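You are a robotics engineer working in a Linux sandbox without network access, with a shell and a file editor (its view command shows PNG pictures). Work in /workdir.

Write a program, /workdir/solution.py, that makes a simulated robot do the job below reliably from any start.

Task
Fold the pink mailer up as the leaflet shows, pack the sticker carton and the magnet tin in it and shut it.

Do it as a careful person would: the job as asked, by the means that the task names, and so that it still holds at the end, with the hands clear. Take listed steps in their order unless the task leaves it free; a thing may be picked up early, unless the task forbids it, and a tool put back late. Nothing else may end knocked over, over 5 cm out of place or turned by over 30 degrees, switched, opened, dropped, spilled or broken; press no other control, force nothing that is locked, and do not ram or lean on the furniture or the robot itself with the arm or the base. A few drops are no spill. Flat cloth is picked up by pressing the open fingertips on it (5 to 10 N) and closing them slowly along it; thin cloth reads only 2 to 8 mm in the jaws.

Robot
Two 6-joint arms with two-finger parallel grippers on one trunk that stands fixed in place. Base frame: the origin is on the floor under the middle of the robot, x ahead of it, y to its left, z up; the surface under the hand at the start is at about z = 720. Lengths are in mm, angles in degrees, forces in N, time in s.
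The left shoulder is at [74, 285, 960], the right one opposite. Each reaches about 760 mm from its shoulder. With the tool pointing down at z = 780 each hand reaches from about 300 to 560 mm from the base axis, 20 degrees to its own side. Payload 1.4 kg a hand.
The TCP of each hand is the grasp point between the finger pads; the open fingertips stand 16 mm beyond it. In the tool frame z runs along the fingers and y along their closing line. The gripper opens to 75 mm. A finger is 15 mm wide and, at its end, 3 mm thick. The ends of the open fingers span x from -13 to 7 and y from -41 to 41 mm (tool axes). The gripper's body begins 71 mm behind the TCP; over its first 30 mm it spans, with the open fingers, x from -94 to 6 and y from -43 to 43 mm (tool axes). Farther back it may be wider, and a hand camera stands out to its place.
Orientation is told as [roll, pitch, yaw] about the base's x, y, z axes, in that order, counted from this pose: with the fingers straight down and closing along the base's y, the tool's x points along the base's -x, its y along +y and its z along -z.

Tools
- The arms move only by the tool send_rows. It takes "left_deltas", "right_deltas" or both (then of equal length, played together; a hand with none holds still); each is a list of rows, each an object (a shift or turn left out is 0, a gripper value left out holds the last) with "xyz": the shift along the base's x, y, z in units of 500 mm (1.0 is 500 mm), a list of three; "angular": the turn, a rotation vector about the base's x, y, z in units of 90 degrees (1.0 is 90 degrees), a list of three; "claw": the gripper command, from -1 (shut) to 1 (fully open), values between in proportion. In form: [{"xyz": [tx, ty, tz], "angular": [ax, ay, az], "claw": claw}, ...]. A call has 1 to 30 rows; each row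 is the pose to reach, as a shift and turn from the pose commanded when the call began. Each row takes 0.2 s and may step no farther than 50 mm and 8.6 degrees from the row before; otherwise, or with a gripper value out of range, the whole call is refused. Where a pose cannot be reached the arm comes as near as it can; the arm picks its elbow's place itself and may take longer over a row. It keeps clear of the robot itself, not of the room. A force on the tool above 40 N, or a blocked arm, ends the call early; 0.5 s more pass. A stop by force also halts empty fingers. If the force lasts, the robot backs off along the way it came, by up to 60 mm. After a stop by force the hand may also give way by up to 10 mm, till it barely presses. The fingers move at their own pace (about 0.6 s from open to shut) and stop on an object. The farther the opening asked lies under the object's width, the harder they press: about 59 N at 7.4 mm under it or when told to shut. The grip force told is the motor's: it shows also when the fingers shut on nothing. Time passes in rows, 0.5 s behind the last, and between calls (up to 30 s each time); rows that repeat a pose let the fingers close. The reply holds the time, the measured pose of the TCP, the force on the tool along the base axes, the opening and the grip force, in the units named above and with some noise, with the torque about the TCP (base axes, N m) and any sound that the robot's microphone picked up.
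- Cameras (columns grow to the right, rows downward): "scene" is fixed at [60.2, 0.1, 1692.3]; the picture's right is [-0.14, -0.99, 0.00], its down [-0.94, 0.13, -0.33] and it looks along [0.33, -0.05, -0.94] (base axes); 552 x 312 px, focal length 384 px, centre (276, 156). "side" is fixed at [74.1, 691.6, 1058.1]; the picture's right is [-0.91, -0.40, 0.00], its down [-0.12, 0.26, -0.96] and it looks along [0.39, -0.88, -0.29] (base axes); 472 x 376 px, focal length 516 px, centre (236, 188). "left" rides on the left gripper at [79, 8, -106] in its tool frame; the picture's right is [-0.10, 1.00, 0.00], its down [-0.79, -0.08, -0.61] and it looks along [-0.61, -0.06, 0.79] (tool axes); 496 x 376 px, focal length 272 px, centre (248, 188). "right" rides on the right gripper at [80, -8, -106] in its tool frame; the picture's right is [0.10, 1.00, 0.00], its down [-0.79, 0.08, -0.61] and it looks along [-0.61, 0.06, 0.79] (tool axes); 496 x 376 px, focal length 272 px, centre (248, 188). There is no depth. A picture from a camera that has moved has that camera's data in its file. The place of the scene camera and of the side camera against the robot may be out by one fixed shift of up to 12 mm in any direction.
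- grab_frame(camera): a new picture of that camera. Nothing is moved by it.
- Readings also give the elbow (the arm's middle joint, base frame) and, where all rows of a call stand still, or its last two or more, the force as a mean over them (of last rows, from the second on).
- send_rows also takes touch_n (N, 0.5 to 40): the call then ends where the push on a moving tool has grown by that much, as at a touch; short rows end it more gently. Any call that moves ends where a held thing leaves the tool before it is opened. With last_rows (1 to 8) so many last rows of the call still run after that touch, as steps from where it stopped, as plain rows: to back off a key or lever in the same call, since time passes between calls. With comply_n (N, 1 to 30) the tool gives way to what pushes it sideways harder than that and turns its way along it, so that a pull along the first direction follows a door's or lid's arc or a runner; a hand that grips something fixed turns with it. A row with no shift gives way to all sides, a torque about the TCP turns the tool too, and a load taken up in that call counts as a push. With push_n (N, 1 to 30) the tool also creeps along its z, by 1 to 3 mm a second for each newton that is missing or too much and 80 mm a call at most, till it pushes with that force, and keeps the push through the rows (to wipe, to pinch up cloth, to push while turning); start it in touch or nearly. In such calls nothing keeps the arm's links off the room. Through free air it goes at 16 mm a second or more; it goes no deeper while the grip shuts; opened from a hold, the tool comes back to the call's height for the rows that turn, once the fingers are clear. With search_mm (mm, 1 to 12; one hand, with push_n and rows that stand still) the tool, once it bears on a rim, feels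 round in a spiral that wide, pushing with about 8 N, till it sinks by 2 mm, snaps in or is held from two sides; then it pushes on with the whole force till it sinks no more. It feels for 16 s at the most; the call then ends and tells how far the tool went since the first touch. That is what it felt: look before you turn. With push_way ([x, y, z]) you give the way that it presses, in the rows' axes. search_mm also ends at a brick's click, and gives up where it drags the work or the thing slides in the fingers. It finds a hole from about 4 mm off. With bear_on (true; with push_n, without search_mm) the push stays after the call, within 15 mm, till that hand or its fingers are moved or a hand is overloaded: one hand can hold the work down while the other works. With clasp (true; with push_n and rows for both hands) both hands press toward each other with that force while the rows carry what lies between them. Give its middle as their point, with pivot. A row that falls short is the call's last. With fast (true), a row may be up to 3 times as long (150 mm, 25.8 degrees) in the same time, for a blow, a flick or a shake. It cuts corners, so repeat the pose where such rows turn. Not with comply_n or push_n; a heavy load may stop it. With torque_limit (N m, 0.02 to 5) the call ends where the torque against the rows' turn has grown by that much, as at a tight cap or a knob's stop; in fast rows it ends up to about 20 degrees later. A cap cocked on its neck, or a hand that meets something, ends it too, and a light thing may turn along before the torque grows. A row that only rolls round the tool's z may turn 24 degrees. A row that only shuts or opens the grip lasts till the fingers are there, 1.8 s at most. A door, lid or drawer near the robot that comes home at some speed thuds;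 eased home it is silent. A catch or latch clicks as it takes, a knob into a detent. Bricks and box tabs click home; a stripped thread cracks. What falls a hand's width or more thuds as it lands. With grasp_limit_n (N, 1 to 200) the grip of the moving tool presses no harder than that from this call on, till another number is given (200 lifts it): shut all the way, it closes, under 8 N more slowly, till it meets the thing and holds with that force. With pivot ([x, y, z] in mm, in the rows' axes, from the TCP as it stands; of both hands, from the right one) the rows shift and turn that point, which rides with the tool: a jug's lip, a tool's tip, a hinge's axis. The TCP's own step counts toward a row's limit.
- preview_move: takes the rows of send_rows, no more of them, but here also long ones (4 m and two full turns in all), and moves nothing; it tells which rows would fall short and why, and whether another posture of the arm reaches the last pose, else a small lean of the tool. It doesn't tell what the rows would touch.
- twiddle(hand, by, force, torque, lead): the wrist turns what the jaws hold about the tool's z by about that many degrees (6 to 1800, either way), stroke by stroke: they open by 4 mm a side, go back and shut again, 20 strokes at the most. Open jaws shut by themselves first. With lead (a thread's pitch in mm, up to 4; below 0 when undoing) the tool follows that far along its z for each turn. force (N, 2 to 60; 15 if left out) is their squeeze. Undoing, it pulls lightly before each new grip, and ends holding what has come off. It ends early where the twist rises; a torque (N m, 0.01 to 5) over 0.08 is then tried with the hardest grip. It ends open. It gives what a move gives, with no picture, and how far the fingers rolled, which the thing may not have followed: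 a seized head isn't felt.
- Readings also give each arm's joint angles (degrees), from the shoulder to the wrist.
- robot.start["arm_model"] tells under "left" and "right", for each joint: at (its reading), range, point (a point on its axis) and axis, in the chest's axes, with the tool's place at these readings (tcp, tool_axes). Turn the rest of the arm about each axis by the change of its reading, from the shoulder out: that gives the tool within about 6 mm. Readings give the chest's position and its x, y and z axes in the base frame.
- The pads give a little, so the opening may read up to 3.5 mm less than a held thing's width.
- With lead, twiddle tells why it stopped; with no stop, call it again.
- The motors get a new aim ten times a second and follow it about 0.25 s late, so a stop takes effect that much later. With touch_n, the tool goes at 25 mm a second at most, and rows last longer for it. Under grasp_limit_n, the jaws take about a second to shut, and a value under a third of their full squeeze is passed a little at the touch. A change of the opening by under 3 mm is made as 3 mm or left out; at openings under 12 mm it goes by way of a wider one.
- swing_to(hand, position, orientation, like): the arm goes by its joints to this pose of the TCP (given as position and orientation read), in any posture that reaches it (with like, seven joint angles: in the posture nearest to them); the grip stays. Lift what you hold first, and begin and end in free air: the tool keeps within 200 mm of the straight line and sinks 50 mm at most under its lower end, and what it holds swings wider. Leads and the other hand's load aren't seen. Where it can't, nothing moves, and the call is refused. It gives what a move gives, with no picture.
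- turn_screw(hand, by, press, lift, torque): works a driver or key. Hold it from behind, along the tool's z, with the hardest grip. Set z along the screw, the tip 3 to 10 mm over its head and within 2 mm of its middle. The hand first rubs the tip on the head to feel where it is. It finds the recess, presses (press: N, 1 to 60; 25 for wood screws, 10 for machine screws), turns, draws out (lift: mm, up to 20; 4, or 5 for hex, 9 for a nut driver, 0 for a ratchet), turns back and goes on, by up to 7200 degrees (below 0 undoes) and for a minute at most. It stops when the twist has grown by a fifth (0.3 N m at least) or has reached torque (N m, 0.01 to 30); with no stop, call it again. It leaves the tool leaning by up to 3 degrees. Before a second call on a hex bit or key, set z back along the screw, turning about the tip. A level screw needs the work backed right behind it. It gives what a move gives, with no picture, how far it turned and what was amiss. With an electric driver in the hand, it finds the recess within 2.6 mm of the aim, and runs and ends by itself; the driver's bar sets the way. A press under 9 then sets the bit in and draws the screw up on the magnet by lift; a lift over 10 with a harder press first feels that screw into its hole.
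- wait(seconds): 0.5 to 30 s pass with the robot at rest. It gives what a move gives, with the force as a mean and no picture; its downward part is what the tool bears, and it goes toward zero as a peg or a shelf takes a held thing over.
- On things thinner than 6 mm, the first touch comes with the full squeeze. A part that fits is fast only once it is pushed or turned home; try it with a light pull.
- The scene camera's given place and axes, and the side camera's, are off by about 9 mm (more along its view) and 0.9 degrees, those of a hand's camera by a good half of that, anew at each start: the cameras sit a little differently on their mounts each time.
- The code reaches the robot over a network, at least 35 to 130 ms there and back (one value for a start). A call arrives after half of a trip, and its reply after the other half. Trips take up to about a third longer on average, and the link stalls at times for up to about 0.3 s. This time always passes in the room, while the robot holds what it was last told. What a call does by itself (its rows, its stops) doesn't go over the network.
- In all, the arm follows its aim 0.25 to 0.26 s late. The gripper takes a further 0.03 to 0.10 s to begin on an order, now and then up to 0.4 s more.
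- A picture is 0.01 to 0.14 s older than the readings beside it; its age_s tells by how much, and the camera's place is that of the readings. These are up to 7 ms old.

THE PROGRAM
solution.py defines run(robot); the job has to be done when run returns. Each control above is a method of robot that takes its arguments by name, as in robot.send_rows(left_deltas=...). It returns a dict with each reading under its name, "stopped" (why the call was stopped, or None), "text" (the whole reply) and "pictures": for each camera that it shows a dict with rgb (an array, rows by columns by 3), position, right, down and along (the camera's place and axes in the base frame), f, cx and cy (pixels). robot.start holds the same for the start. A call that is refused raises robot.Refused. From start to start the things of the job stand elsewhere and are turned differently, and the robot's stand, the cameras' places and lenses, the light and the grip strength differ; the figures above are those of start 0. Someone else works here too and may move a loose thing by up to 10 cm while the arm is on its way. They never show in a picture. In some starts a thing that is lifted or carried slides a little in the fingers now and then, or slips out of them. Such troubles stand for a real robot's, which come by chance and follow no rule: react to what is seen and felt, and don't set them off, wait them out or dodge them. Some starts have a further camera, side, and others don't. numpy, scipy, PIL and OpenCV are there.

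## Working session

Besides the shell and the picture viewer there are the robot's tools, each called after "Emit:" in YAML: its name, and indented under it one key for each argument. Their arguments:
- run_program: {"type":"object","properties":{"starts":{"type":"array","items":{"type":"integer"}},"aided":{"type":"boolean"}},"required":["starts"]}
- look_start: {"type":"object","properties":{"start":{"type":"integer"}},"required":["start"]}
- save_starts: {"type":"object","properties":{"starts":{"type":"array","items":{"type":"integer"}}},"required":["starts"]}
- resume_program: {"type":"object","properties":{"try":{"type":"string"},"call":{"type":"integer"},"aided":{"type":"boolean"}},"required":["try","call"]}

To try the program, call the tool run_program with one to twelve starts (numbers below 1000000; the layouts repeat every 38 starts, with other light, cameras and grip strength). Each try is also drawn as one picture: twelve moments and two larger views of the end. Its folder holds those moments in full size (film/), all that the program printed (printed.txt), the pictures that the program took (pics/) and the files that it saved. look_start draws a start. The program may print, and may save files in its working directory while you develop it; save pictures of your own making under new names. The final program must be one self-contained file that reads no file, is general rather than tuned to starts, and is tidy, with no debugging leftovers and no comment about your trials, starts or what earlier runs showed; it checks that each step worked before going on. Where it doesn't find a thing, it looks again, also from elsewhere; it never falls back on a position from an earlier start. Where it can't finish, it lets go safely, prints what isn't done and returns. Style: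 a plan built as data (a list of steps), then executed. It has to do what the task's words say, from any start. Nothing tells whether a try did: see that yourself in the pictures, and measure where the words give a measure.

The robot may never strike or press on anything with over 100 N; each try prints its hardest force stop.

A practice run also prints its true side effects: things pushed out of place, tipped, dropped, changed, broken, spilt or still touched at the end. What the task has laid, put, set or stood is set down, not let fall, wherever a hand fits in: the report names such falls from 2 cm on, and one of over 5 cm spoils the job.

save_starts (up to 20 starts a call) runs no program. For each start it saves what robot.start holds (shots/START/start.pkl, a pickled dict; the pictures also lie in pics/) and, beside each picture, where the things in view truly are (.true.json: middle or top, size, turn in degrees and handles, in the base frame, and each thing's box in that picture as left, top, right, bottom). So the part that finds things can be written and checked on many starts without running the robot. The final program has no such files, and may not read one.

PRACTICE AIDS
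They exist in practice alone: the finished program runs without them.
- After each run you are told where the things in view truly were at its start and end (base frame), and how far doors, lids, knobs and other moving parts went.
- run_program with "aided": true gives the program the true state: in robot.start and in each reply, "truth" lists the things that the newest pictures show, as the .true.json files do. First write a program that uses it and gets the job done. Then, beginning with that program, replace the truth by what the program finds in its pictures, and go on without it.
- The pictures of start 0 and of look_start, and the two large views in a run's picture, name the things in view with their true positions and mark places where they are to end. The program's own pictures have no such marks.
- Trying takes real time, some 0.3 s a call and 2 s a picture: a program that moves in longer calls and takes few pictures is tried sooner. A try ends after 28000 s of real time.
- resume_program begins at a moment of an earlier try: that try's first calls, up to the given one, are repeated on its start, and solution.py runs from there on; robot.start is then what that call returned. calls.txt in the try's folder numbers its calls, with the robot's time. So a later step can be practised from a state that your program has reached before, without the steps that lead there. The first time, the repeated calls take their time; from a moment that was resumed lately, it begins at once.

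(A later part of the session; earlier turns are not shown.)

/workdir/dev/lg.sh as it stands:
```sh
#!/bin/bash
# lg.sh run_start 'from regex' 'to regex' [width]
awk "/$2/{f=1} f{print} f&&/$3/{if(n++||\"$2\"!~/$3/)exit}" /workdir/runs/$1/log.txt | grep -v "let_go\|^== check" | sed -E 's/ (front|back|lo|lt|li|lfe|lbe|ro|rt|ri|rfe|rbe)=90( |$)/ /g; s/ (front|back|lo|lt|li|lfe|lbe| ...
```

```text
truly, at the start (base frame, mm): pink mailer middle [455.0, -86.0, 721.0], turned -104.0 degrees; sticker carton middle [520.0, 342.0, 728.0], turned -38.0 degrees; pink mailer inside top [459.0, -87.0, 723.0], turned -104.0 degrees; magnet tin middle [567.0, -306.0, 728.0], turned 75.0 degrees; pink mailer right inner wall middle [411.0, -269.0, 721.0], turned to 0.0 degrees (shut 90.0, open 0.0); pink mailer right wall top middle [418.0, -238.0, 721.0], turned to 0.0 degrees (shut 90.0, open 0.0); pink mailer right front ear middle [346.0, -178.0, 721.0], turned to -0.0 degrees (shut 90.0, open 0.0); pink mailer right outer wall middle [426.0, -206.0, 721.0], turned to -0.0 degrees (shut 90.0, open 0.0); pink mailer right back ear middle [510.0, -218.0, 721.0], turned to 0.0 degrees (shut 90.0, open 0.0)
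truly, at the end (base frame, mm): pink mailer middle [404.0, -10.0, 721.0], turned -114.0 degrees; sticker carton middle [428.0, 5.0, 731.0], turned -24.0 degrees; pink mailer inside top [408.0, -12.0, 723.0], turned -114.0 degrees; magnet tin middle [394.0, -45.0, 731.0], turned 141.0 degrees; pink mailer right wall top middle [368.0, -92.0, 781.0], turned to 90.1 degrees (shut 90.0, open 0.0); pink mailer right outer wall middle [366.0, -95.0, 751.0], turned to 89.5 degrees (shut 90.0, open 0.0); pink mailer right back ear middle [396.0, -105.0, 749.0], turned to 89.5 degrees (shut 90.0, open 0.0); pink mailer right inner wall middle [369.0, -89.0, 752.0], turned to 89.2 degrees (shut 90.0, open 0.0); pink mailer right lid wing middle [372.0, -85.0, 756.0], turned to 90.6 degrees (shut 90.0, open 0.0); pink mailer right front ear middle [339.0, -79.0, 750.0], turned to 89.5 degrees (shut 90.0, open 0.0); pink mailer left front ear middle [412.0, 85.0, 750.0], turned to 89.5 degrees (shut 90.0, open 0.0); pink mailer left wall top middle [441.0, 72.0, 780.0], turned to 93.7 degrees (shut 90.0, open 0.0); pink mailer left outer wall middle [443.0, 75.0, 751.0], turned to 89.5 degrees (shut 90.0, open 0.0); pink mailer left inner wall middle [440.0, 69.0, 751.0], turned to 85.6 degrees (shut 90.0, open 0.0); pink mailer left lid wing middle [438.0, 64.0, 757.0], turned to 92.8 degrees (shut 90.0, open 0.0); pink mailer left back ear middle [470.0, 60.0, 749.0], turned to 89.5 degrees (shut 90.0, open 0.0)
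truly, parts that move: pink mailer right inner wall turns from 90 (shut) to 0 (open) degrees: 0 at the start, 0 to 108.5 on the way, 89.2 at the end; pink mailer right wall top turns from 90 (shut) to 0 (open) degrees: 0 at the start, 0 to 99.5 on the way, 90.1 at the end; pink mailer right front ear turns from 90 (shut) to 0 (open) degrees: -0 at the start, -75.7 to 170.6 on the way, 89.5 at the end; pink mailer right outer wall turns from 90 (shut) to 0 (open) degrees: -0 at the start, -0.3 to 90.4 on the way, 89.5 at the end; pink mailer right back ear turns from 90 (shut) to 0 (open) degrees: 0 at the start, -78.6 to 168 on the way, 89.5 at the end; pink mailer left front ear turns from 90 (shut) to 0 (open) degrees: -0 at the start, -75.7 to 168.7 on the way, 89.5 at the end; pink mailer left inner wall turns from 90 (shut) to 0 (open) degrees: 0 at the start, 0 to 107.3 on the way, 85.6 at the end; pink mailer left wall top turns from 90 (shut) to 0 (open) degrees: 0 at the start, 0 to 99.1 on the way, 93.7 at the end
end 14 (405,-13,-115) err(1,-3,-1) front=90 back=90 lid=84[91] tuck=85 lo=90 lt=90 li=90[86] lfe=90 lbe=90 lw=94 ro=90 rt=90 ri=90 rfe=90 rbe=90 rw=90 real 1612s

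start 65: the program ran to its end; ended at 1055 s after 731 calls; force stops 0; side effects: none; picture: runs/077_start65/film.png
truly, at the start (base frame, mm): pink mailer middle [460.0, -35.0, 721.0], turned -48.0 degrees; sticker carton middle [495.0, 257.0, 728.0], turned -29.0 degrees; pink mailer inside top [463.0, -32.0, 723.0], turned -48.0 degrees; magnet tin middle [429.0, -382.0, 728.0], turned 173.0 degrees; pink mailer left inner wall middle [334.0, 105.0, 721.0], turned to 0.0 degrees (shut 90.0, open 0.0); pink mailer left wall top middle [355.0, 81.0, 721.0], turned to 0.0 degrees (shut 90.0, open 0.0); pink mailer left front ear middle [320.0, -7.0, 721.0], turned to -0.0 degrees (shut 90.0, open 0.0); pink mailer left outer wall middle [378.0, 56.0, 721.0], turned to -0.0 degrees (shut 90.0, open 0.0); pink mailer left back ear middle [446.0, 107.0, 721.0], turned to 0.0 degrees (shut 90.0, open 0.0); pink mailer front wall middle [397.0, -92.0, 721.0], turned to 0.0 degrees (shut 90.0, open 0.0); pink mailer right front ear middle [474.0, -177.0, 721.0], turned to -0.0 degrees (shut 90.0, open 0.0); pink mailer back wall middle [524.0, 23.0, 721.0], turned to -0.0 degrees (shut 90.0, open 0.0); pink mailer left lid wing middle [517.0, 157.0, 721.0], turned to 0.0 degrees (shut 90.0, open 0.0); pink mailer right outer wall middle [543.0, -126.0, 721.0], turned to -0.0 degrees (shut 90.0, open 0.0); pink mailer right wall top middle [565.0, -150.0, 721.0], turned to 0.0 degrees (shut 90.0, open 0.0); pink mailer lid middle [586.0, 80.0, 721.0], turned to -0.0 degrees (shut 90.0, open 0.0)
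truly, at the end (base frame, mm): pink mailer middle [405.0, -10.0, 721.0], turned -115.0 degrees; sticker carton middle [422.0, 6.0, 731.0], turned -25.0 degrees; pink mailer inside top [409.0, -12.0, 723.0], turned -115.0 degrees; magnet tin middle [395.0, -43.0, 731.0], turned -123.0 degrees; pink mailer right wall top middle [367.0, -92.0, 781.0], turned to 90.0 degrees (shut 90.0, open 0.0); pink mailer right outer wall middle [365.0, -95.0, 751.0], turned to 89.5 degrees (shut 90.0, open 0.0); pink mailer right back ear middle [395.0, -105.0, 749.0], turned to 89.5 degrees (shut 90.0, open 0.0); pink mailer right inner wall middle [368.0, -88.0, 752.0], turned to 89.3 degrees (shut 90.0, open 0.0); pink mailer right lid wing middle [371.0, -84.0, 756.0], turned to 90.4 degrees (shut 90.0, open 0.0); pink mailer right front ear middle [338.0, -78.0, 750.0], turned to 89.5 degrees (shut 90.0, open 0.0); pink mailer left front ear middle [415.0, 85.0, 750.0], turned to 89.5 degrees (shut 90.0, open 0.0); pink mailer left wall top middle [444.0, 71.0, 780.0], turned to 92.9 degrees (shut 90.0, open 0.0); pink mailer left outer wall middle [445.0, 74.0, 751.0], turned to 89.5 degrees (shut 90.0, open 0.0); pink mailer left inner wall middle [442.0, 68.0, 751.0], turned to 86.4 degrees (shut 90.0, open 0.0); pink mailer left lid wing middle [440.0, 63.0, 757.0], turned to 93.0 degrees (shut 90.0, open 0.0); pink mailer left back ear middle [472.0, 58.0, 749.0], turned to 89.5 degrees (shut 90.0, open 0.0)
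truly, parts that move: pink mailer left inner wall turns from 90 (shut) to 0 (open) degrees: 0 at the start, -0.2 to 109.8 on the way, 86.4 at the end; pink mailer left wall top turns from 90 (shut) to 0 (open) degrees: 0 at the start, -0.6 to 99.4 on the way, 92.9 at the end; pink mailer left front ear turns from 90 (shut) to 0 (open) degrees: -0 at the start, -78.9 to 171.9 on the way, 89.5 at the end; pink mailer left outer wall turns from 90 (shut) to 0 (open) degrees: -0 at the start, -0 to 90.4 on the way, 89.5 at the end; pink mailer left back ear turns from 90 (shut) to 0 (open) degrees: 0 at the start, -76.2 to 158.6 on the way, 89.5 at the end; pink mailer front wall turns from 90 (shut) to 0 (open) degrees: 0 at the start, 0 to 161.4 on the way, 89.3 at the end; pink mailer right front ear turns from 90 (shut) to 0 (open) degrees: -0 at the start, -78.9 to 169.8 on the way, 89.5 at the end; pink mailer back wall turns from 90 (shut) to 0 (open) degrees: -0 at the start, -0 to 160.6 on the way, 91.1 at the end
end 14 (401,-12,-115) err(-4,-2,-0) front=90 back=90 lid=93 tuck=83[88] lo=90 lt=90 li=90 lfe=90 lbe=90 lw=102[93] ro=90 rt=90 ri=90 rfe=90 rbe=90 rw=90 real 1655s

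start 69: the program ran to its end; ended at 1085 s after 750 calls; force stops 0; side effects: none; picture: runs/077_start69/film.png
truly, at the start (base frame, mm): pink mailer middle [292.0, -237.0, 721.0], turned -68.0 degrees; sticker carton middle [407.0, 162.0, 728.0], turned 159.0 degrees; pink mailer inside top [296.0, -236.0, 723.0], turned -68.0 degrees; magnet tin middle [434.0, -470.0, 728.0], turned 88.0 degrees; pink mailer right front ear middle [257.0, -375.0, 721.0], turned to -0.0 degrees (shut 90.0, open 0.0); pink mailer right outer wall middle [338.0, -351.0, 721.0], turned to -0.0 degrees (shut 90.0, open 0.0); pink mailer right wall top middle [351.0, -382.0, 721.0], turned to 0.0 degrees (shut 90.0, open 0.0); pink mailer right inner wall middle [363.0, -411.0, 721.0], turned to 0.0 degrees (shut 90.0, open 0.0); pink mailer right back ear middle [414.0, -312.0, 721.0], turned to 0.0 degrees (shut 90.0, open 0.0); pink mailer front wall middle [213.0, -269.0, 721.0], turned to 0.0 degrees (shut 90.0, open 0.0); pink mailer back wall middle [372.0, -205.0, 721.0], turned to -0.0 degrees (shut 90.0, open 0.0); pink mailer right lid wing middle [490.0, -269.0, 721.0], turned to 0.0 degrees (shut 90.0, open 0.0); pink mailer left front ear middle [170.0, -163.0, 721.0], turned to -0.0 degrees (shut 90.0, open 0.0); pink mailer lid middle [450.0, -173.0, 721.0], turned to -0.0 degrees (shut 90.0, open 0.0); pink mailer left outer wall middle [246.0, -123.0, 721.0], turned to -0.0 degrees (shut 90.0, open 0.0); pink mailer left back ear middle [327.0, -99.0, 721.0], turned to 0.0 degrees (shut 90.0, open 0.0)
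truly, at the end (base frame, mm): pink mailer middle [407.0, -11.0, 721.0], turned -115.0 degrees; sticker carton middle [429.0, 2.0, 731.0], turned 155.0 degrees; pink mailer inside top [410.0, -12.0, 723.0], turned -115.0 degrees; magnet tin middle [394.0, -43.0, 731.0], turned 153.0 degrees; pink mailer right wall top middle [368.0, -92.0, 781.0], turned to 88.9 degrees (shut 90.0, open 0.0); pink mailer right outer wall middle [367.0, -95.0, 751.0], turned to 89.5 degrees (shut 90.0, open 0.0); pink mailer right back ear middle [397.0, -105.0, 749.0], turned to 89.5 degrees (shut 90.0, open 0.0); pink mailer right inner wall middle [370.0, -89.0, 752.0], turned to 90.4 degrees (shut 90.0, open 0.0); pink mailer right lid wing middle [373.0, -84.0, 757.0], turned to 92.7 degrees (shut 90.0, open 0.0); pink mailer right front ear middle [340.0, -79.0, 750.0], turned to 89.5 degrees (shut 90.0, open 0.0); pink mailer left front ear middle [416.0, 84.0, 750.0], turned to 89.5 degrees (shut 90.0, open 0.0); pink mailer left wall top middle [445.0, 71.0, 780.0], turned to 92.8 degrees (shut 90.0, open 0.0); pink mailer left outer wall middle [446.0, 74.0, 751.0], turned to 89.5 degrees (shut 90.0, open 0.0); pink mailer left inner wall middle [443.0, 68.0, 751.0], turned to 86.5 degrees (shut 90.0, open 0.0); pink mailer left lid wing middle [442.0, 62.0, 757.0], turned to 92.4 degrees (shut 90.0, open 0.0); pink mailer lid middle [407.0, -11.0, 778.0], turned to 91.4 degrees (shut 90.0, open 0.0)
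truly, parts that move: pink mailer right front ear turns from 90 (shut) to 0 (open) degrees: -0 at the start, -78.9 to 171.6 on the way, 89.5 at the end; pink mailer right outer wall turns from 90 (shut) to 0 (open) degrees: -0 at the start, -0 to 90.4 on the way, 89.5 at the end; pink mailer right wall top turns from 90 (shut) to 0 (open) degrees: 0 at the start, 0 to 99.4 on the way, 88.9 at the end; pink mailer right inner wall turns from 90 (shut) to 0 (open) degrees: 0 at the start, 0 to 109.6 on the way, 90.4 at the end; pink mailer right back ear turns from 90 (shut) to 0 (open) degrees: 0 at the start, -76.4 to 166.5 on the way, 89.5 at the end; pink mailer front wall turns from 90 (shut) to 0 (open) degrees: 0 at the start, 0 to 161.7 on the way, 89.4 at the end; pink mailer back wall turns from 90 (shut) to 0 (open) degrees: -0 at the start, -0 to 160.6 on the way, 91 at the end; pink mailer right lid wing turns from 90 (shut) to 0 (open) degrees: 0 at the start, 0 to 170.8 on the way, 92.7 at the end
0@1 find the blank and the leaflet: ok x2 Trying to find the blank and the leaflet: the blank was moved
end 14 (405,-11,-115) err(-2,-0,-0) front=90 back=90 lid=110[91] tuck=80[88] lo=90 lt=90 li=90 lfe=90 lbe=90 lw=92 ro=90 rt=90 ri=90 rfe=90 rbe=90 rw=93 real 1622s

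start 74: the program ran to its end; ended at 1013 s after 707 calls; force stops 0; side effects: none; picture: runs/077_start74/film.png
truly, at the start (base frame, mm): pink mailer middle [430.0, 68.0, 721.0], turned -174.0 degrees; sticker carton middle [496.0, 350.0, 728.0], turned 130.0 degrees; pink mailer inside top [430.0, 64.0, 723.0], turned -174.0 degrees; magnet tin middle [480.0, -276.0, 728.0], turned 112.0 degrees; pink mailer right lid wing middle [345.0, -113.0, 721.0], turned to 0.0 degrees (shut 90.0, open 0.0); pink mailer right back ear middle [325.0, -29.0, 721.0], turned to 0.0 degrees (shut 90.0, open 0.0); pink mailer lid middle [448.0, -101.0, 721.0], turned to -0.0 degrees (shut 90.0, open 0.0); pink mailer tuck flap middle [457.0, -181.0, 721.0], turned to 0.0 degrees (shut 90.0, open 0.0); pink mailer back wall middle [439.0, -17.0, 721.0], turned to -0.0 degrees (shut 90.0, open 0.0); pink mailer right outer wall middle [307.0, 55.0, 721.0], turned to -0.0 degrees (shut 90.0, open 0.0); pink mailer right wall top middle [275.0, 51.0, 721.0], turned to -0.0 degrees (shut 90.0, open 0.0); pink mailer right inner wall middle [243.0, 48.0, 721.0], turned to -0.0 degrees (shut 90.0, open 0.0); pink mailer left lid wing middle [551.0, -91.0, 721.0], turned to 0.0 degrees (shut 90.0, open 0.0); pink mailer right front ear middle [306.0, 140.0, 721.0], turned to -0.0 degrees (shut 90.0, open 0.0); pink mailer left back ear middle [553.0, -3.0, 721.0], turned to 0.0 degrees (shut 90.0, open 0.0); pink mailer front wall middle [420.0, 153.0, 721.0], turned to 0.0 degrees (shut 90.0, open 0.0)
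truly, at the end (base frame, mm): pink mailer middle [408.0, -14.0, 721.0], turned -115.0 degrees; sticker carton middle [430.0, 3.0, 731.0], turned 155.0 degrees; pink mailer inside top [412.0, -16.0, 723.0], turned -115.0 degrees; magnet tin middle [400.0, -48.0, 731.0], turned 177.0 degrees; pink mailer right wall top middle [369.0, -95.0, 781.0], turned to 89.9 degrees (shut 90.0, open 0.0); pink mailer right outer wall middle [368.0, -98.0, 751.0], turned to 89.5 degrees (shut 90.0, open 0.0); pink mailer right back ear middle [397.0, -109.0, 749.0], turned to 89.5 degrees (shut 90.0, open 0.0); pink mailer right inner wall middle [371.0, -92.0, 752.0], turned to 89.4 degrees (shut 90.0, open 0.0); pink mailer right lid wing middle [374.0, -88.0, 757.0], turned to 92.1 degrees (shut 90.0, open 0.0); pink mailer right front ear middle [340.0, -82.0, 750.0], turned to 89.5 degrees (shut 90.0, open 0.0); pink mailer left front ear middle [418.0, 81.0, 750.0], turned to 89.5 degrees (shut 90.0, open 0.0); pink mailer left wall top middle [447.0, 67.0, 781.0], turned to 89.1 degrees (shut 90.0, open 0.0); pink mailer left outer wall middle [448.0, 70.0, 751.0], turned to 89.5 degrees (shut 90.0, open 0.0); pink mailer left inner wall middle [445.0, 64.0, 752.0], turned to 90.2 degrees (shut 90.0, open 0.0); pink mailer left lid wing middle [444.0, 59.0, 757.0], turned to 90.9 degrees (shut 90.0, open 0.0); pink mailer lid middle [408.0, -14.0, 778.0], turned to 91.5 degrees (shut 90.0, open 0.0)
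truly, parts that move: pink mailer right lid wing turns from 90 (shut) to 0 (open) degrees: 0 at the start, 0 to 171.3 on the way, 92.1 at the end; pink mailer right back ear turns from 90 (shut) to 0 (open) degrees: 0 at the start, -78.2 to 168 on the way, 89.5 at the end; pink mailer lid turns from 90 (shut) to 0 (open) degrees: -0 at the start, -72.4 to 91.5 on the way, 91.5 at the end; pink mailer tuck flap turns from 90 (shut) to 0 (open) degrees: 0 at the start, 0 to 126.9 on the way, 88.1 at the end; pink mailer back wall turns from 90 (shut) to 0 (open) degrees: -0 at the start, -0 to 161.1 on the way, 90.9 at the end; pink mailer right outer wall turns from 90 (shut) to 0 (open) degrees: -0 at the start, -0 to 90.4 on the way, 89.5 at the end; pink mailer right wall top turns from 90 (shut) to 0 (open) degrees: -0 at the start, -0 to 99.5 on the way, 89.9 at the end; pink mailer right inner wall turns from 90 (shut) to 0 (open) degrees: -0 at the start, -0 to 110.3 on the way, 89.4 at the end
end 14 (405,-12,-115) err(-3,2,-0) front=90 back=90 lid=84[92] tuck=85 lo=90 lt=90 li=90 lfe=90 lbe=90 lw=91 ro=90 rt=90 ri=90 rfe=90 rbe=90 rw=92 real 1530s
```

```bash
cd /workdir; cp -r src src_ctx14a; dev/lg.sh 077_start39 'right ears in try 1' 'right ears in try 2' | head -150
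```

```text
#### fold the right ears in try 1
229 reach l(-39,-58,42.9) w42 F(0,0,-1)
231 grip l(-40,-58,38.2) w2.5 g51 F(0,0,-1)
232 take_front l(-47,75,38.8) w2.5 g51 F(-1,0,1) | back=83 x=377 y=3 yaw=-90
233 settle l(-41,-58,38.8) w2.5 g51 F(0,0,1) | x=374 y=6
234 withdraw l(-40,-59,38.8) w2.5 g51 F(0,0,0)
235 grip l(-41,-58,38.5) w36 F(0,0,0)
236 withdraw l(-55,-61,95.2) w36 F(0,0,1)
[241] LOOK 0.88 n 968 0s (374,4,-90) err(0,-2,0) front=87 back=82 lid=-36 tuck=12 lfe=-41 lbe=-39 rfe=-41 rbe=-38
243 reach l(-42,-30,14.7) w30 F(0,0,-1)
245 set_down l(-41,-29,-2.8) w29 F(-1,0,-18)
[246] ["left hand out of reach, approached as far as the arm can: row 3 (row 3: the arm would meet the robot's body; short by 11.0
247 fold_ears l(-40,-27,2.3) w30 F(0,0,-3)
249 reach r(118,111,16.8) w0 F(-1,0,0)
251 fold_ear r(126,51,11.9) w0 F(1,0,1) | back=86 rbe=7 x=370 yaw=-93
252 follow r(127,45,13.8) w0 F(0,0,0) | rbe=9 x=368 yaw=-95
253 follow r(122,36,12.0) w0 F(0,0,0) | rbe=13 x=366
254 follow r(115,30,12.3) w0 F(-1,0,0) | rbe=16 x=363 yaw=-99
255 fold_ear r(56,61,25.9) w0 F(-1,0,-1) | ro=-2 back=99 rbe=5 rw=47 lid=-32 x=360 y=70 yaw=-92
256 fold_ear r(136,55,14.8) w0 F(0,0,0) | ro=0 back=86 rw=22 x=358 y=76 yaw=-98
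258 reach r(118,-112,13.9) w0 F(-1,0,-1)
259 fold_ear r(127,-48,15.3) w0 F(1,0,1)
260 follow r(125,-44,14.7) w0 F(2,0,2)
261 follow r(121,-31,17.1) w0 F(0,0,0)
262 follow r(112,-27,14.9) w0 F(0,0,0)
263 fold_ear r(55,-53,12.3) w0 F(0,0,0)
264 fold_ear r(134,-54,13.1) w0 F(2,0,2)
265 withdraw r(168,-61,46.1) w0 F(3,-1,2)
266 fold_ears l(-45,-29,-2.5) w29 F(0,0,-18)
267 withdraw l(-46,-44,62.2) w30 F(0,0,3)
[272] LOOK 0.79 n 711 3s (359,74,-98) err(1,-2,0) front=87 back=85 lid=-31 tuck=10 lfe=-41 lbe=-38 rfe=-46[-40] rbe=5 rw=0[22]
#### fold the right ears in try 2
```

```bash
cd /workdir; cat src/50_job.py src/60_hand.py
```

```text
# ---------------------------------------------------------------- keeping track and keeping clear

BEAM_X, BEAM_TOP = 160.0, 875.0
WORK_X, HANDS_ROOM = 408.0, (180, 0, 0)
CARD_GRID = np.array([(x, y, CARD / 2) for x in np.arange(-216, 217, 12.0) for y in np.arange(-114, 280, 12.0)])
CARD_PANEL = np.concatenate([panel_at(CARD_GRID[:, :2]).astype(int) - 1, RIM_PANEL[::3]])
CARD_GRID = np.vstack([CARD_GRID, RIM_POINT[::3] + CARD / 2 * UP])[CARD_PANEL >= 0]
CARD_PANEL = CARD_PANEL[CARD_PANEL >= 0]


def card_points(mailer):
    return placed(np.array(list(mailer.frames().values())), CARD_PANEL, CARD_GRID)


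def balls_at(points, radius):
    return np.pad(points, ((0, 0), (0, 1)), constant_values=radius)


LEAFLET_GRID = np.array([turn((0, 1, 0), -LEAFLET_LEAN) @ (height, y, -15)
                         for height in range(0, 301, 25) for y in np.linspace(-0.5, 0.5, 18) * LEAFLET_WIDTH])
THING_GRID = np.array([(x, y, THING_HEIGHT / 2) for x in (-28, 0, 28) for y in (-18, 0, 18)])


def gap(balls, others):
    return (cdist(balls[:, :3], others[:, :3]) - balls[:, 3:] - others[:, 3]).min()


def beam_gap(balls):
    hand = balls[:len(HAND_BALLS) + 2 * len(FINGER_BALLS)]
    return (np.hypot(np.maximum(hand[:, 0] - BEAM_X, 0), np.maximum(hand[:, 2] - BEAM_TOP, 0)) - hand[:, 3]).min()


def other(hand):
    return HANDS[1 - HANDS.index(hand)]


class Job:
    """The robot and what it knows of the things on the table."""

    def __init__(self, robot):
        self.rig = Rig(robot)
        self.arms = self.rig.arms
        self.mailer = self.leaflet = self.carried = None
        self.things, self.packed, self.locked = {}, set(), set()

    def obstacles(self):
        balls = [np.zeros((1, 4))] + [balls_at(apply(place, THING_GRID), 10) for place in self.things.values()]
        if self.mailer is not None:
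            balls.append(balls_at(card_points(self.mailer), 3))
        if self.leaflet is not None:
            balls.append(balls_at(apply(self.leaflet, LEAFLET_GRID), 17))
        return np.vstack(balls)

    def station(self, yaw, y=0.0, x=WORK_X, room=HANDS_ROOM):
        """Where the mailer is worked on at some turn: as far out as the arms like it and the leaflet allows."""
        place = on_table(x, y, yaw)
        outline = card_points(self.mailer.but(place=place))
        points = apply(inverse(self.leaflet), np.vstack([outline, place[:3, 3] + room]))
        points = points[np.abs(points[:, 1]) < LEAFLET_WIDTH / 2 + 40]
        excess = (points[:, 0] - points[:, 2] / np.tan(np.radians(LEAFLET_LEAN))).max(initial=-np.inf) + 14
        return shifted(place, (-max(0.0, excess) / self.leaflet[0, 0], 0, 0))

    def room(self, hand, pose, width, obstacles):
        balls = self.arms[hand].balls(pose, width)
        return min(gap(balls, obstacles), beam_gap(balls) + 10, (balls[:, 2] - balls[:, 3]).min() - TABLE_Z)

    def route(self, hand, goal, width):
        """The shortest of some ways by the joints to a pose that keeps clear of everything."""
        arm = self.arms[hand]
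        obstacles = np.vstack([self.obstacles(), self.arms[other(hand)].balls()])
        start, width = arm.aim, max(width, arm.opening)
        needed = min(20, self.room(hand, start, width, obstacles) - 2, self.room(hand, goal, width, obstacles) - 2)

        def ways_out(pose):
            shifts = [(0, 0, 70), (0, 0, 150), (-30, 0, 220), -80 * pose[:3, 2], (0, 110 * arm.side, 60), (-60, 60 * arm.side, 60)]
            return [[]] + [[via] for via in (shifted(pose, shift) for shift in shifts) if arm.margin(via) > 0]

        def length(poses):
            return sum(np.linalg.norm(b[:3, 3] - a[:3, 3]) + 20 for a, b in zip([start] + poses, poses))

        routes = [first + middle + last + [goal] for first in ways_out(start) for last in ways_out(goal)
                  for middle in ([], [shifted(PARKED[hand], (0, 0, 60))])]
        best = (-np.inf, None)
        for poses in sorted(routes, key=length):
            joints = [arm.joints_for(pose) for pose in [start] + poses]
            least = np.inf
            for q in (a + share * (b - a) for a, b in zip(joints, joints[1:]) for share in np.arange(1, 13) / 12):
                least = min(least, self.room(hand, arm.at_joints(q), width, obstacles))
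                if least < best[0]:
                    break
            if least >= needed:
                return poses
            if least > best[0]:
                best = (least, poses)
        return best[1]

    def go(self, hand, pose, width=None):
        """Takes a hand through free air to a pose."""
        arm = self.arms[hand]
        width = arm.opening if width is None else width
        if arm.margin(pose) < -3:
            raise Trouble(f"the {hand} hand cannot reach")
        for _ in range(2):
            if np.any(np.array(apart(arm.aim, pose)) > 0.5) or width != arm.opening:
                if self.rig.travel(hand, self.route(hand, pose, width), width):
                    break
            if apart(arm.pose, pose)[0] < 15:
                return
            self.rig.aim_anew(arm, self.rig.reply)
        raise Trouble(f"the {hand} hand met something on its way")

    def watch(self, hand, target=None):
        """Takes a hand to where its camera looks at the mailer from its own side."""
        arm = self.arms[hand]
        target = apply(self.mailer.place, (0, 15, 40)) if target is None else target
        obstacles = np.vstack([self.obstacles(), self.arms[other(hand)].balls()])
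        for distance in range(340, 560, 25):
            for ahead in (0.15, 0.4, -0.1, 0.7):
                pose = tool_at(target, (ahead, -0.75 * arm.side, -1), np.array([-1.0, 0.3 * arm.side, 0]))
                eye = target - distance * pose[:3, :3] @ unit([-0.35, 0, 0.94])
                pose = shifted(pose, eye - apply(pose, arm.mount[:3, 3]))
                if arm.margin(pose) > 5 and self.room(hand, pose, FULL_WIDTH, obstacles) > 45:
                    return self.go(hand, pose)
        return self.go(hand, PARKED[hand])

    def track(self, *ranges, hands=HANDS):
        """Looks at the mailer, and takes over its place and its angles, which may have changed within some ranges."""
        for hand in hands:
            self.watch(hand)
        pictures = [self.rig.look(name) for name in ("scene", *hands)]
        fixed = {f"{side} {part}" for side in self.locked for part in SIDE_PARTS}
        fixed |= {"front", "back"} if self.locked == set(HANDS) else set()
        fit = make_out(pictures, self.mailer.but(dict.fromkeys(fixed, 90.0)), ranges, fixed)
        if fit.share() < 0.36:
            raise Trouble("the mailer is not to be made out")
        self.mailer = fit.mailer
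        return fit

    def assume(self, angles):
        self.mailer = self.mailer.but(angles)

# ---------------------------------------------------------------- strokes
# Strokes are told in the mailer's frame, mirrored so that x points to one chosen end of it. An attitude is how far
# the wrist leans toward that end and toward the front, and how far the camera is turned from the front to that end.

NO_FORCE, FULL_GRIP = np.zeros(3), 200
Key = namedtuple("Key", "tip attitude width force", defaults=(0.0, NO_FORCE))
END = {"left": -1, "right": 1}
OUT, BACK = np.array([1.0, 0.0, 0.0]), np.array([0.0, 1.0, 0.0])


def ray(way, angle, length=1.0, toward=UP):
    """A way turned toward another, square to it, by an angle."""
    return length * (np.cos(np.radians(angle)) * way + np.sin(np.radians(angle)) * toward)


def ramp(*points):
    return lambda angle: np.interp(angle, *zip(*points))


def ways_of(lean, pitch, roll):
    """The ways in which the fingers and the camera point."""
    return np.array([-np.tan(np.radians(lean)), np.tan(np.radians(pitch)), -1]), ray(-BACK, roll, 1, OUT)


def across(way, lean):
    """The attitude in which the fingers close along a way and the wrist leans that way."""
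    return lean * way[0], -lean * way[1], 90 * abs(way[1])


class Hand:
    """One hand at work on the mailer as it lies now."""

    def __init__(self, job, name, end=None):
        self.job, self.rig, self.name, self.arm = job, job.rig, name, job.arms[name]
        self.mirror = np.array([end or END[name], 1, 1])

    def pose(self, key, place=None):
        ways = key.attitude if len(key.attitude) == 2 else ways_of(*key.attitude)
        return (self.job.mailer.place if place is None else place) @ tool_at(*(self.mirror * np.array([key.tip, *ways])))

    @property
    def tip(self):
        return self.mirror * apply(inverse(self.job.mailer.place), self.arm.tip)

    @property
    def push(self):
        return self.mirror * (self.arm.push() @ self.job.mailer.place[:3, :3])

    def look(self, *ranges):
        return self.job.track(*ranges, hands=(self.name,))

    def stroke(self, keys, step=10.0, **options):
        axes = self.job.mailer.place[:3, :3] * self.mirror
        path = [(self.arm.pressing(self.pose(key), axes @ key.force), key.width) for key in keys]
        if self.rig.move({self.name: path}, step=step, **options):
            raise Trouble(f"the {self.name} hand was stopped")

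    def follow(self, keys, most=6.0):
        """Goes through some poses one by one, each time with the force that the last one took."""
        for key in keys:
            self.stroke([key._replace(force=key.force + capped(self.push, most))])

    def drawn_back(self, pose, back):
        """A pose drawn back along the fingers, less far or upward where the arm's reach ends."""
        ways = [-share * back * way for way in (pose[:3, 2], unit(pose[:3, 2] - 0.6 * UP)) for share in (1, 0.8, 0.6)]
        return max((shifted(pose, way) for way in ways), key=lambda drawn: min(self.arm.margin(drawn), 3))

    def reach(self, key, back=45.0):
        """Comes to a pose in free air along the fingers."""
        pose = self.pose(key)
        self.job.go(self.name, self.drawn_back(pose, back), key.width)
        self.stroke([key], 15)
        self.rig.settle({self.name: pose}, 1.5)

    def set_down(self, key):
        """Sets the fingertips down and keeps them pressed there."""
        free = key._replace(force=NO_FORCE)
        self.reach(free._replace(tip=key.tip + 10 * UP), 40)
        self.stroke([free._replace(tip=key.tip - 3 * UP), key], 6)

    def ease(self, force):
        """Presses down with less force where the fingertips are; a force below 0 lifts them a little."""
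        self.rig.move({self.name: [self.arm.pressing(self.arm.pose, -force * UP)]}, step=8)

    def withdraw(self, back=70.0, width=None):
        """Stops pressing and draws the fingers straight back."""
        pose = self.arm.pose
        if width is not None:
            self.rig.move({self.name: [pose]}, step=15)
            self.grip(width, grasp_limit_n=FULL_GRIP)
        self.rig.move({self.name: [pose, self.drawn_back(pose, back)]}, step=15)

    def grip(self, width, **options):
        self.rig.move({self.name: [(self.arm.aim, width)]}, hold=2, **options)

    def sweep(self, crease, way, end, radius, lean, most=22.0):
        """Pushes a flap round its crease with the fingertips, leading them by the force it takes. Tells how far it got."""
        angle = -90.0
        for _ in range(30):
            offset = self.tip - crease
            angle, last = (np.degrees(np.arctan2(offset @ UP, offset @ way)) + 60) % 360 - 60, angle
            force = max(0.0, self.push @ ray(way, angle + 90))
            if angle > end - 2 or force > most:
                break
            lead, more = (14, 0.5) if angle > last + 7 else (7, 2.5)
            self.stroke([Key(crease + ray(way, a, radius(a)), across(way, lean(a)), 0, ray(way, a + 82, force + more))
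                         for a in np.linspace(angle, min(angle + lead, end + 2), 3)[1:]], 8)
        return angle

    def rock(self, crease, way, length):
        """Raises a flat flap a little: one finger stands beside its crease, the other takes its edge, and the hand rocks."""
        def key(angle, span, width=0.0, force=27.0):
            inner = crease + (length - min(span, 71)) * way
            return Key(inner + ray(way, angle, span / 2), across(way, -angle), width, -force * UP)

        self.set_down(key(-3, FULL_WIDTH, FULL_WIDTH))
        self.stroke([key(-3, 69)], hold=4, grasp_limit_n=16)
        for angle in (8, 16, 24, 31):
            self.stroke([key(angle, 67)], 6, swing=4)
        self.stroke([key(31, 68, FULL_WIDTH, 8)], hold=2, grasp_limit_n=FULL_GRIP)
        self.stroke([Key(key(31, 68).tip + 8 * way + rise * UP, across(way, lean), FULL_WIDTH)
                     for rise, lean in ((25, -25), (55, -5))], 30)

    def slip_under(self, crease, way, length, lean):
        """Slides the shut fingers along the table under the edge of a flap that is raised a little."""
        self.reach(Key(crease + (length + 16) * way + 10 * UP, across(way, lean)), 35)
        self.stroke([Key(crease + (length + out) * way + CARD / 2 * UP, across(way, lean)) for out in (11, -14)], 7)
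```

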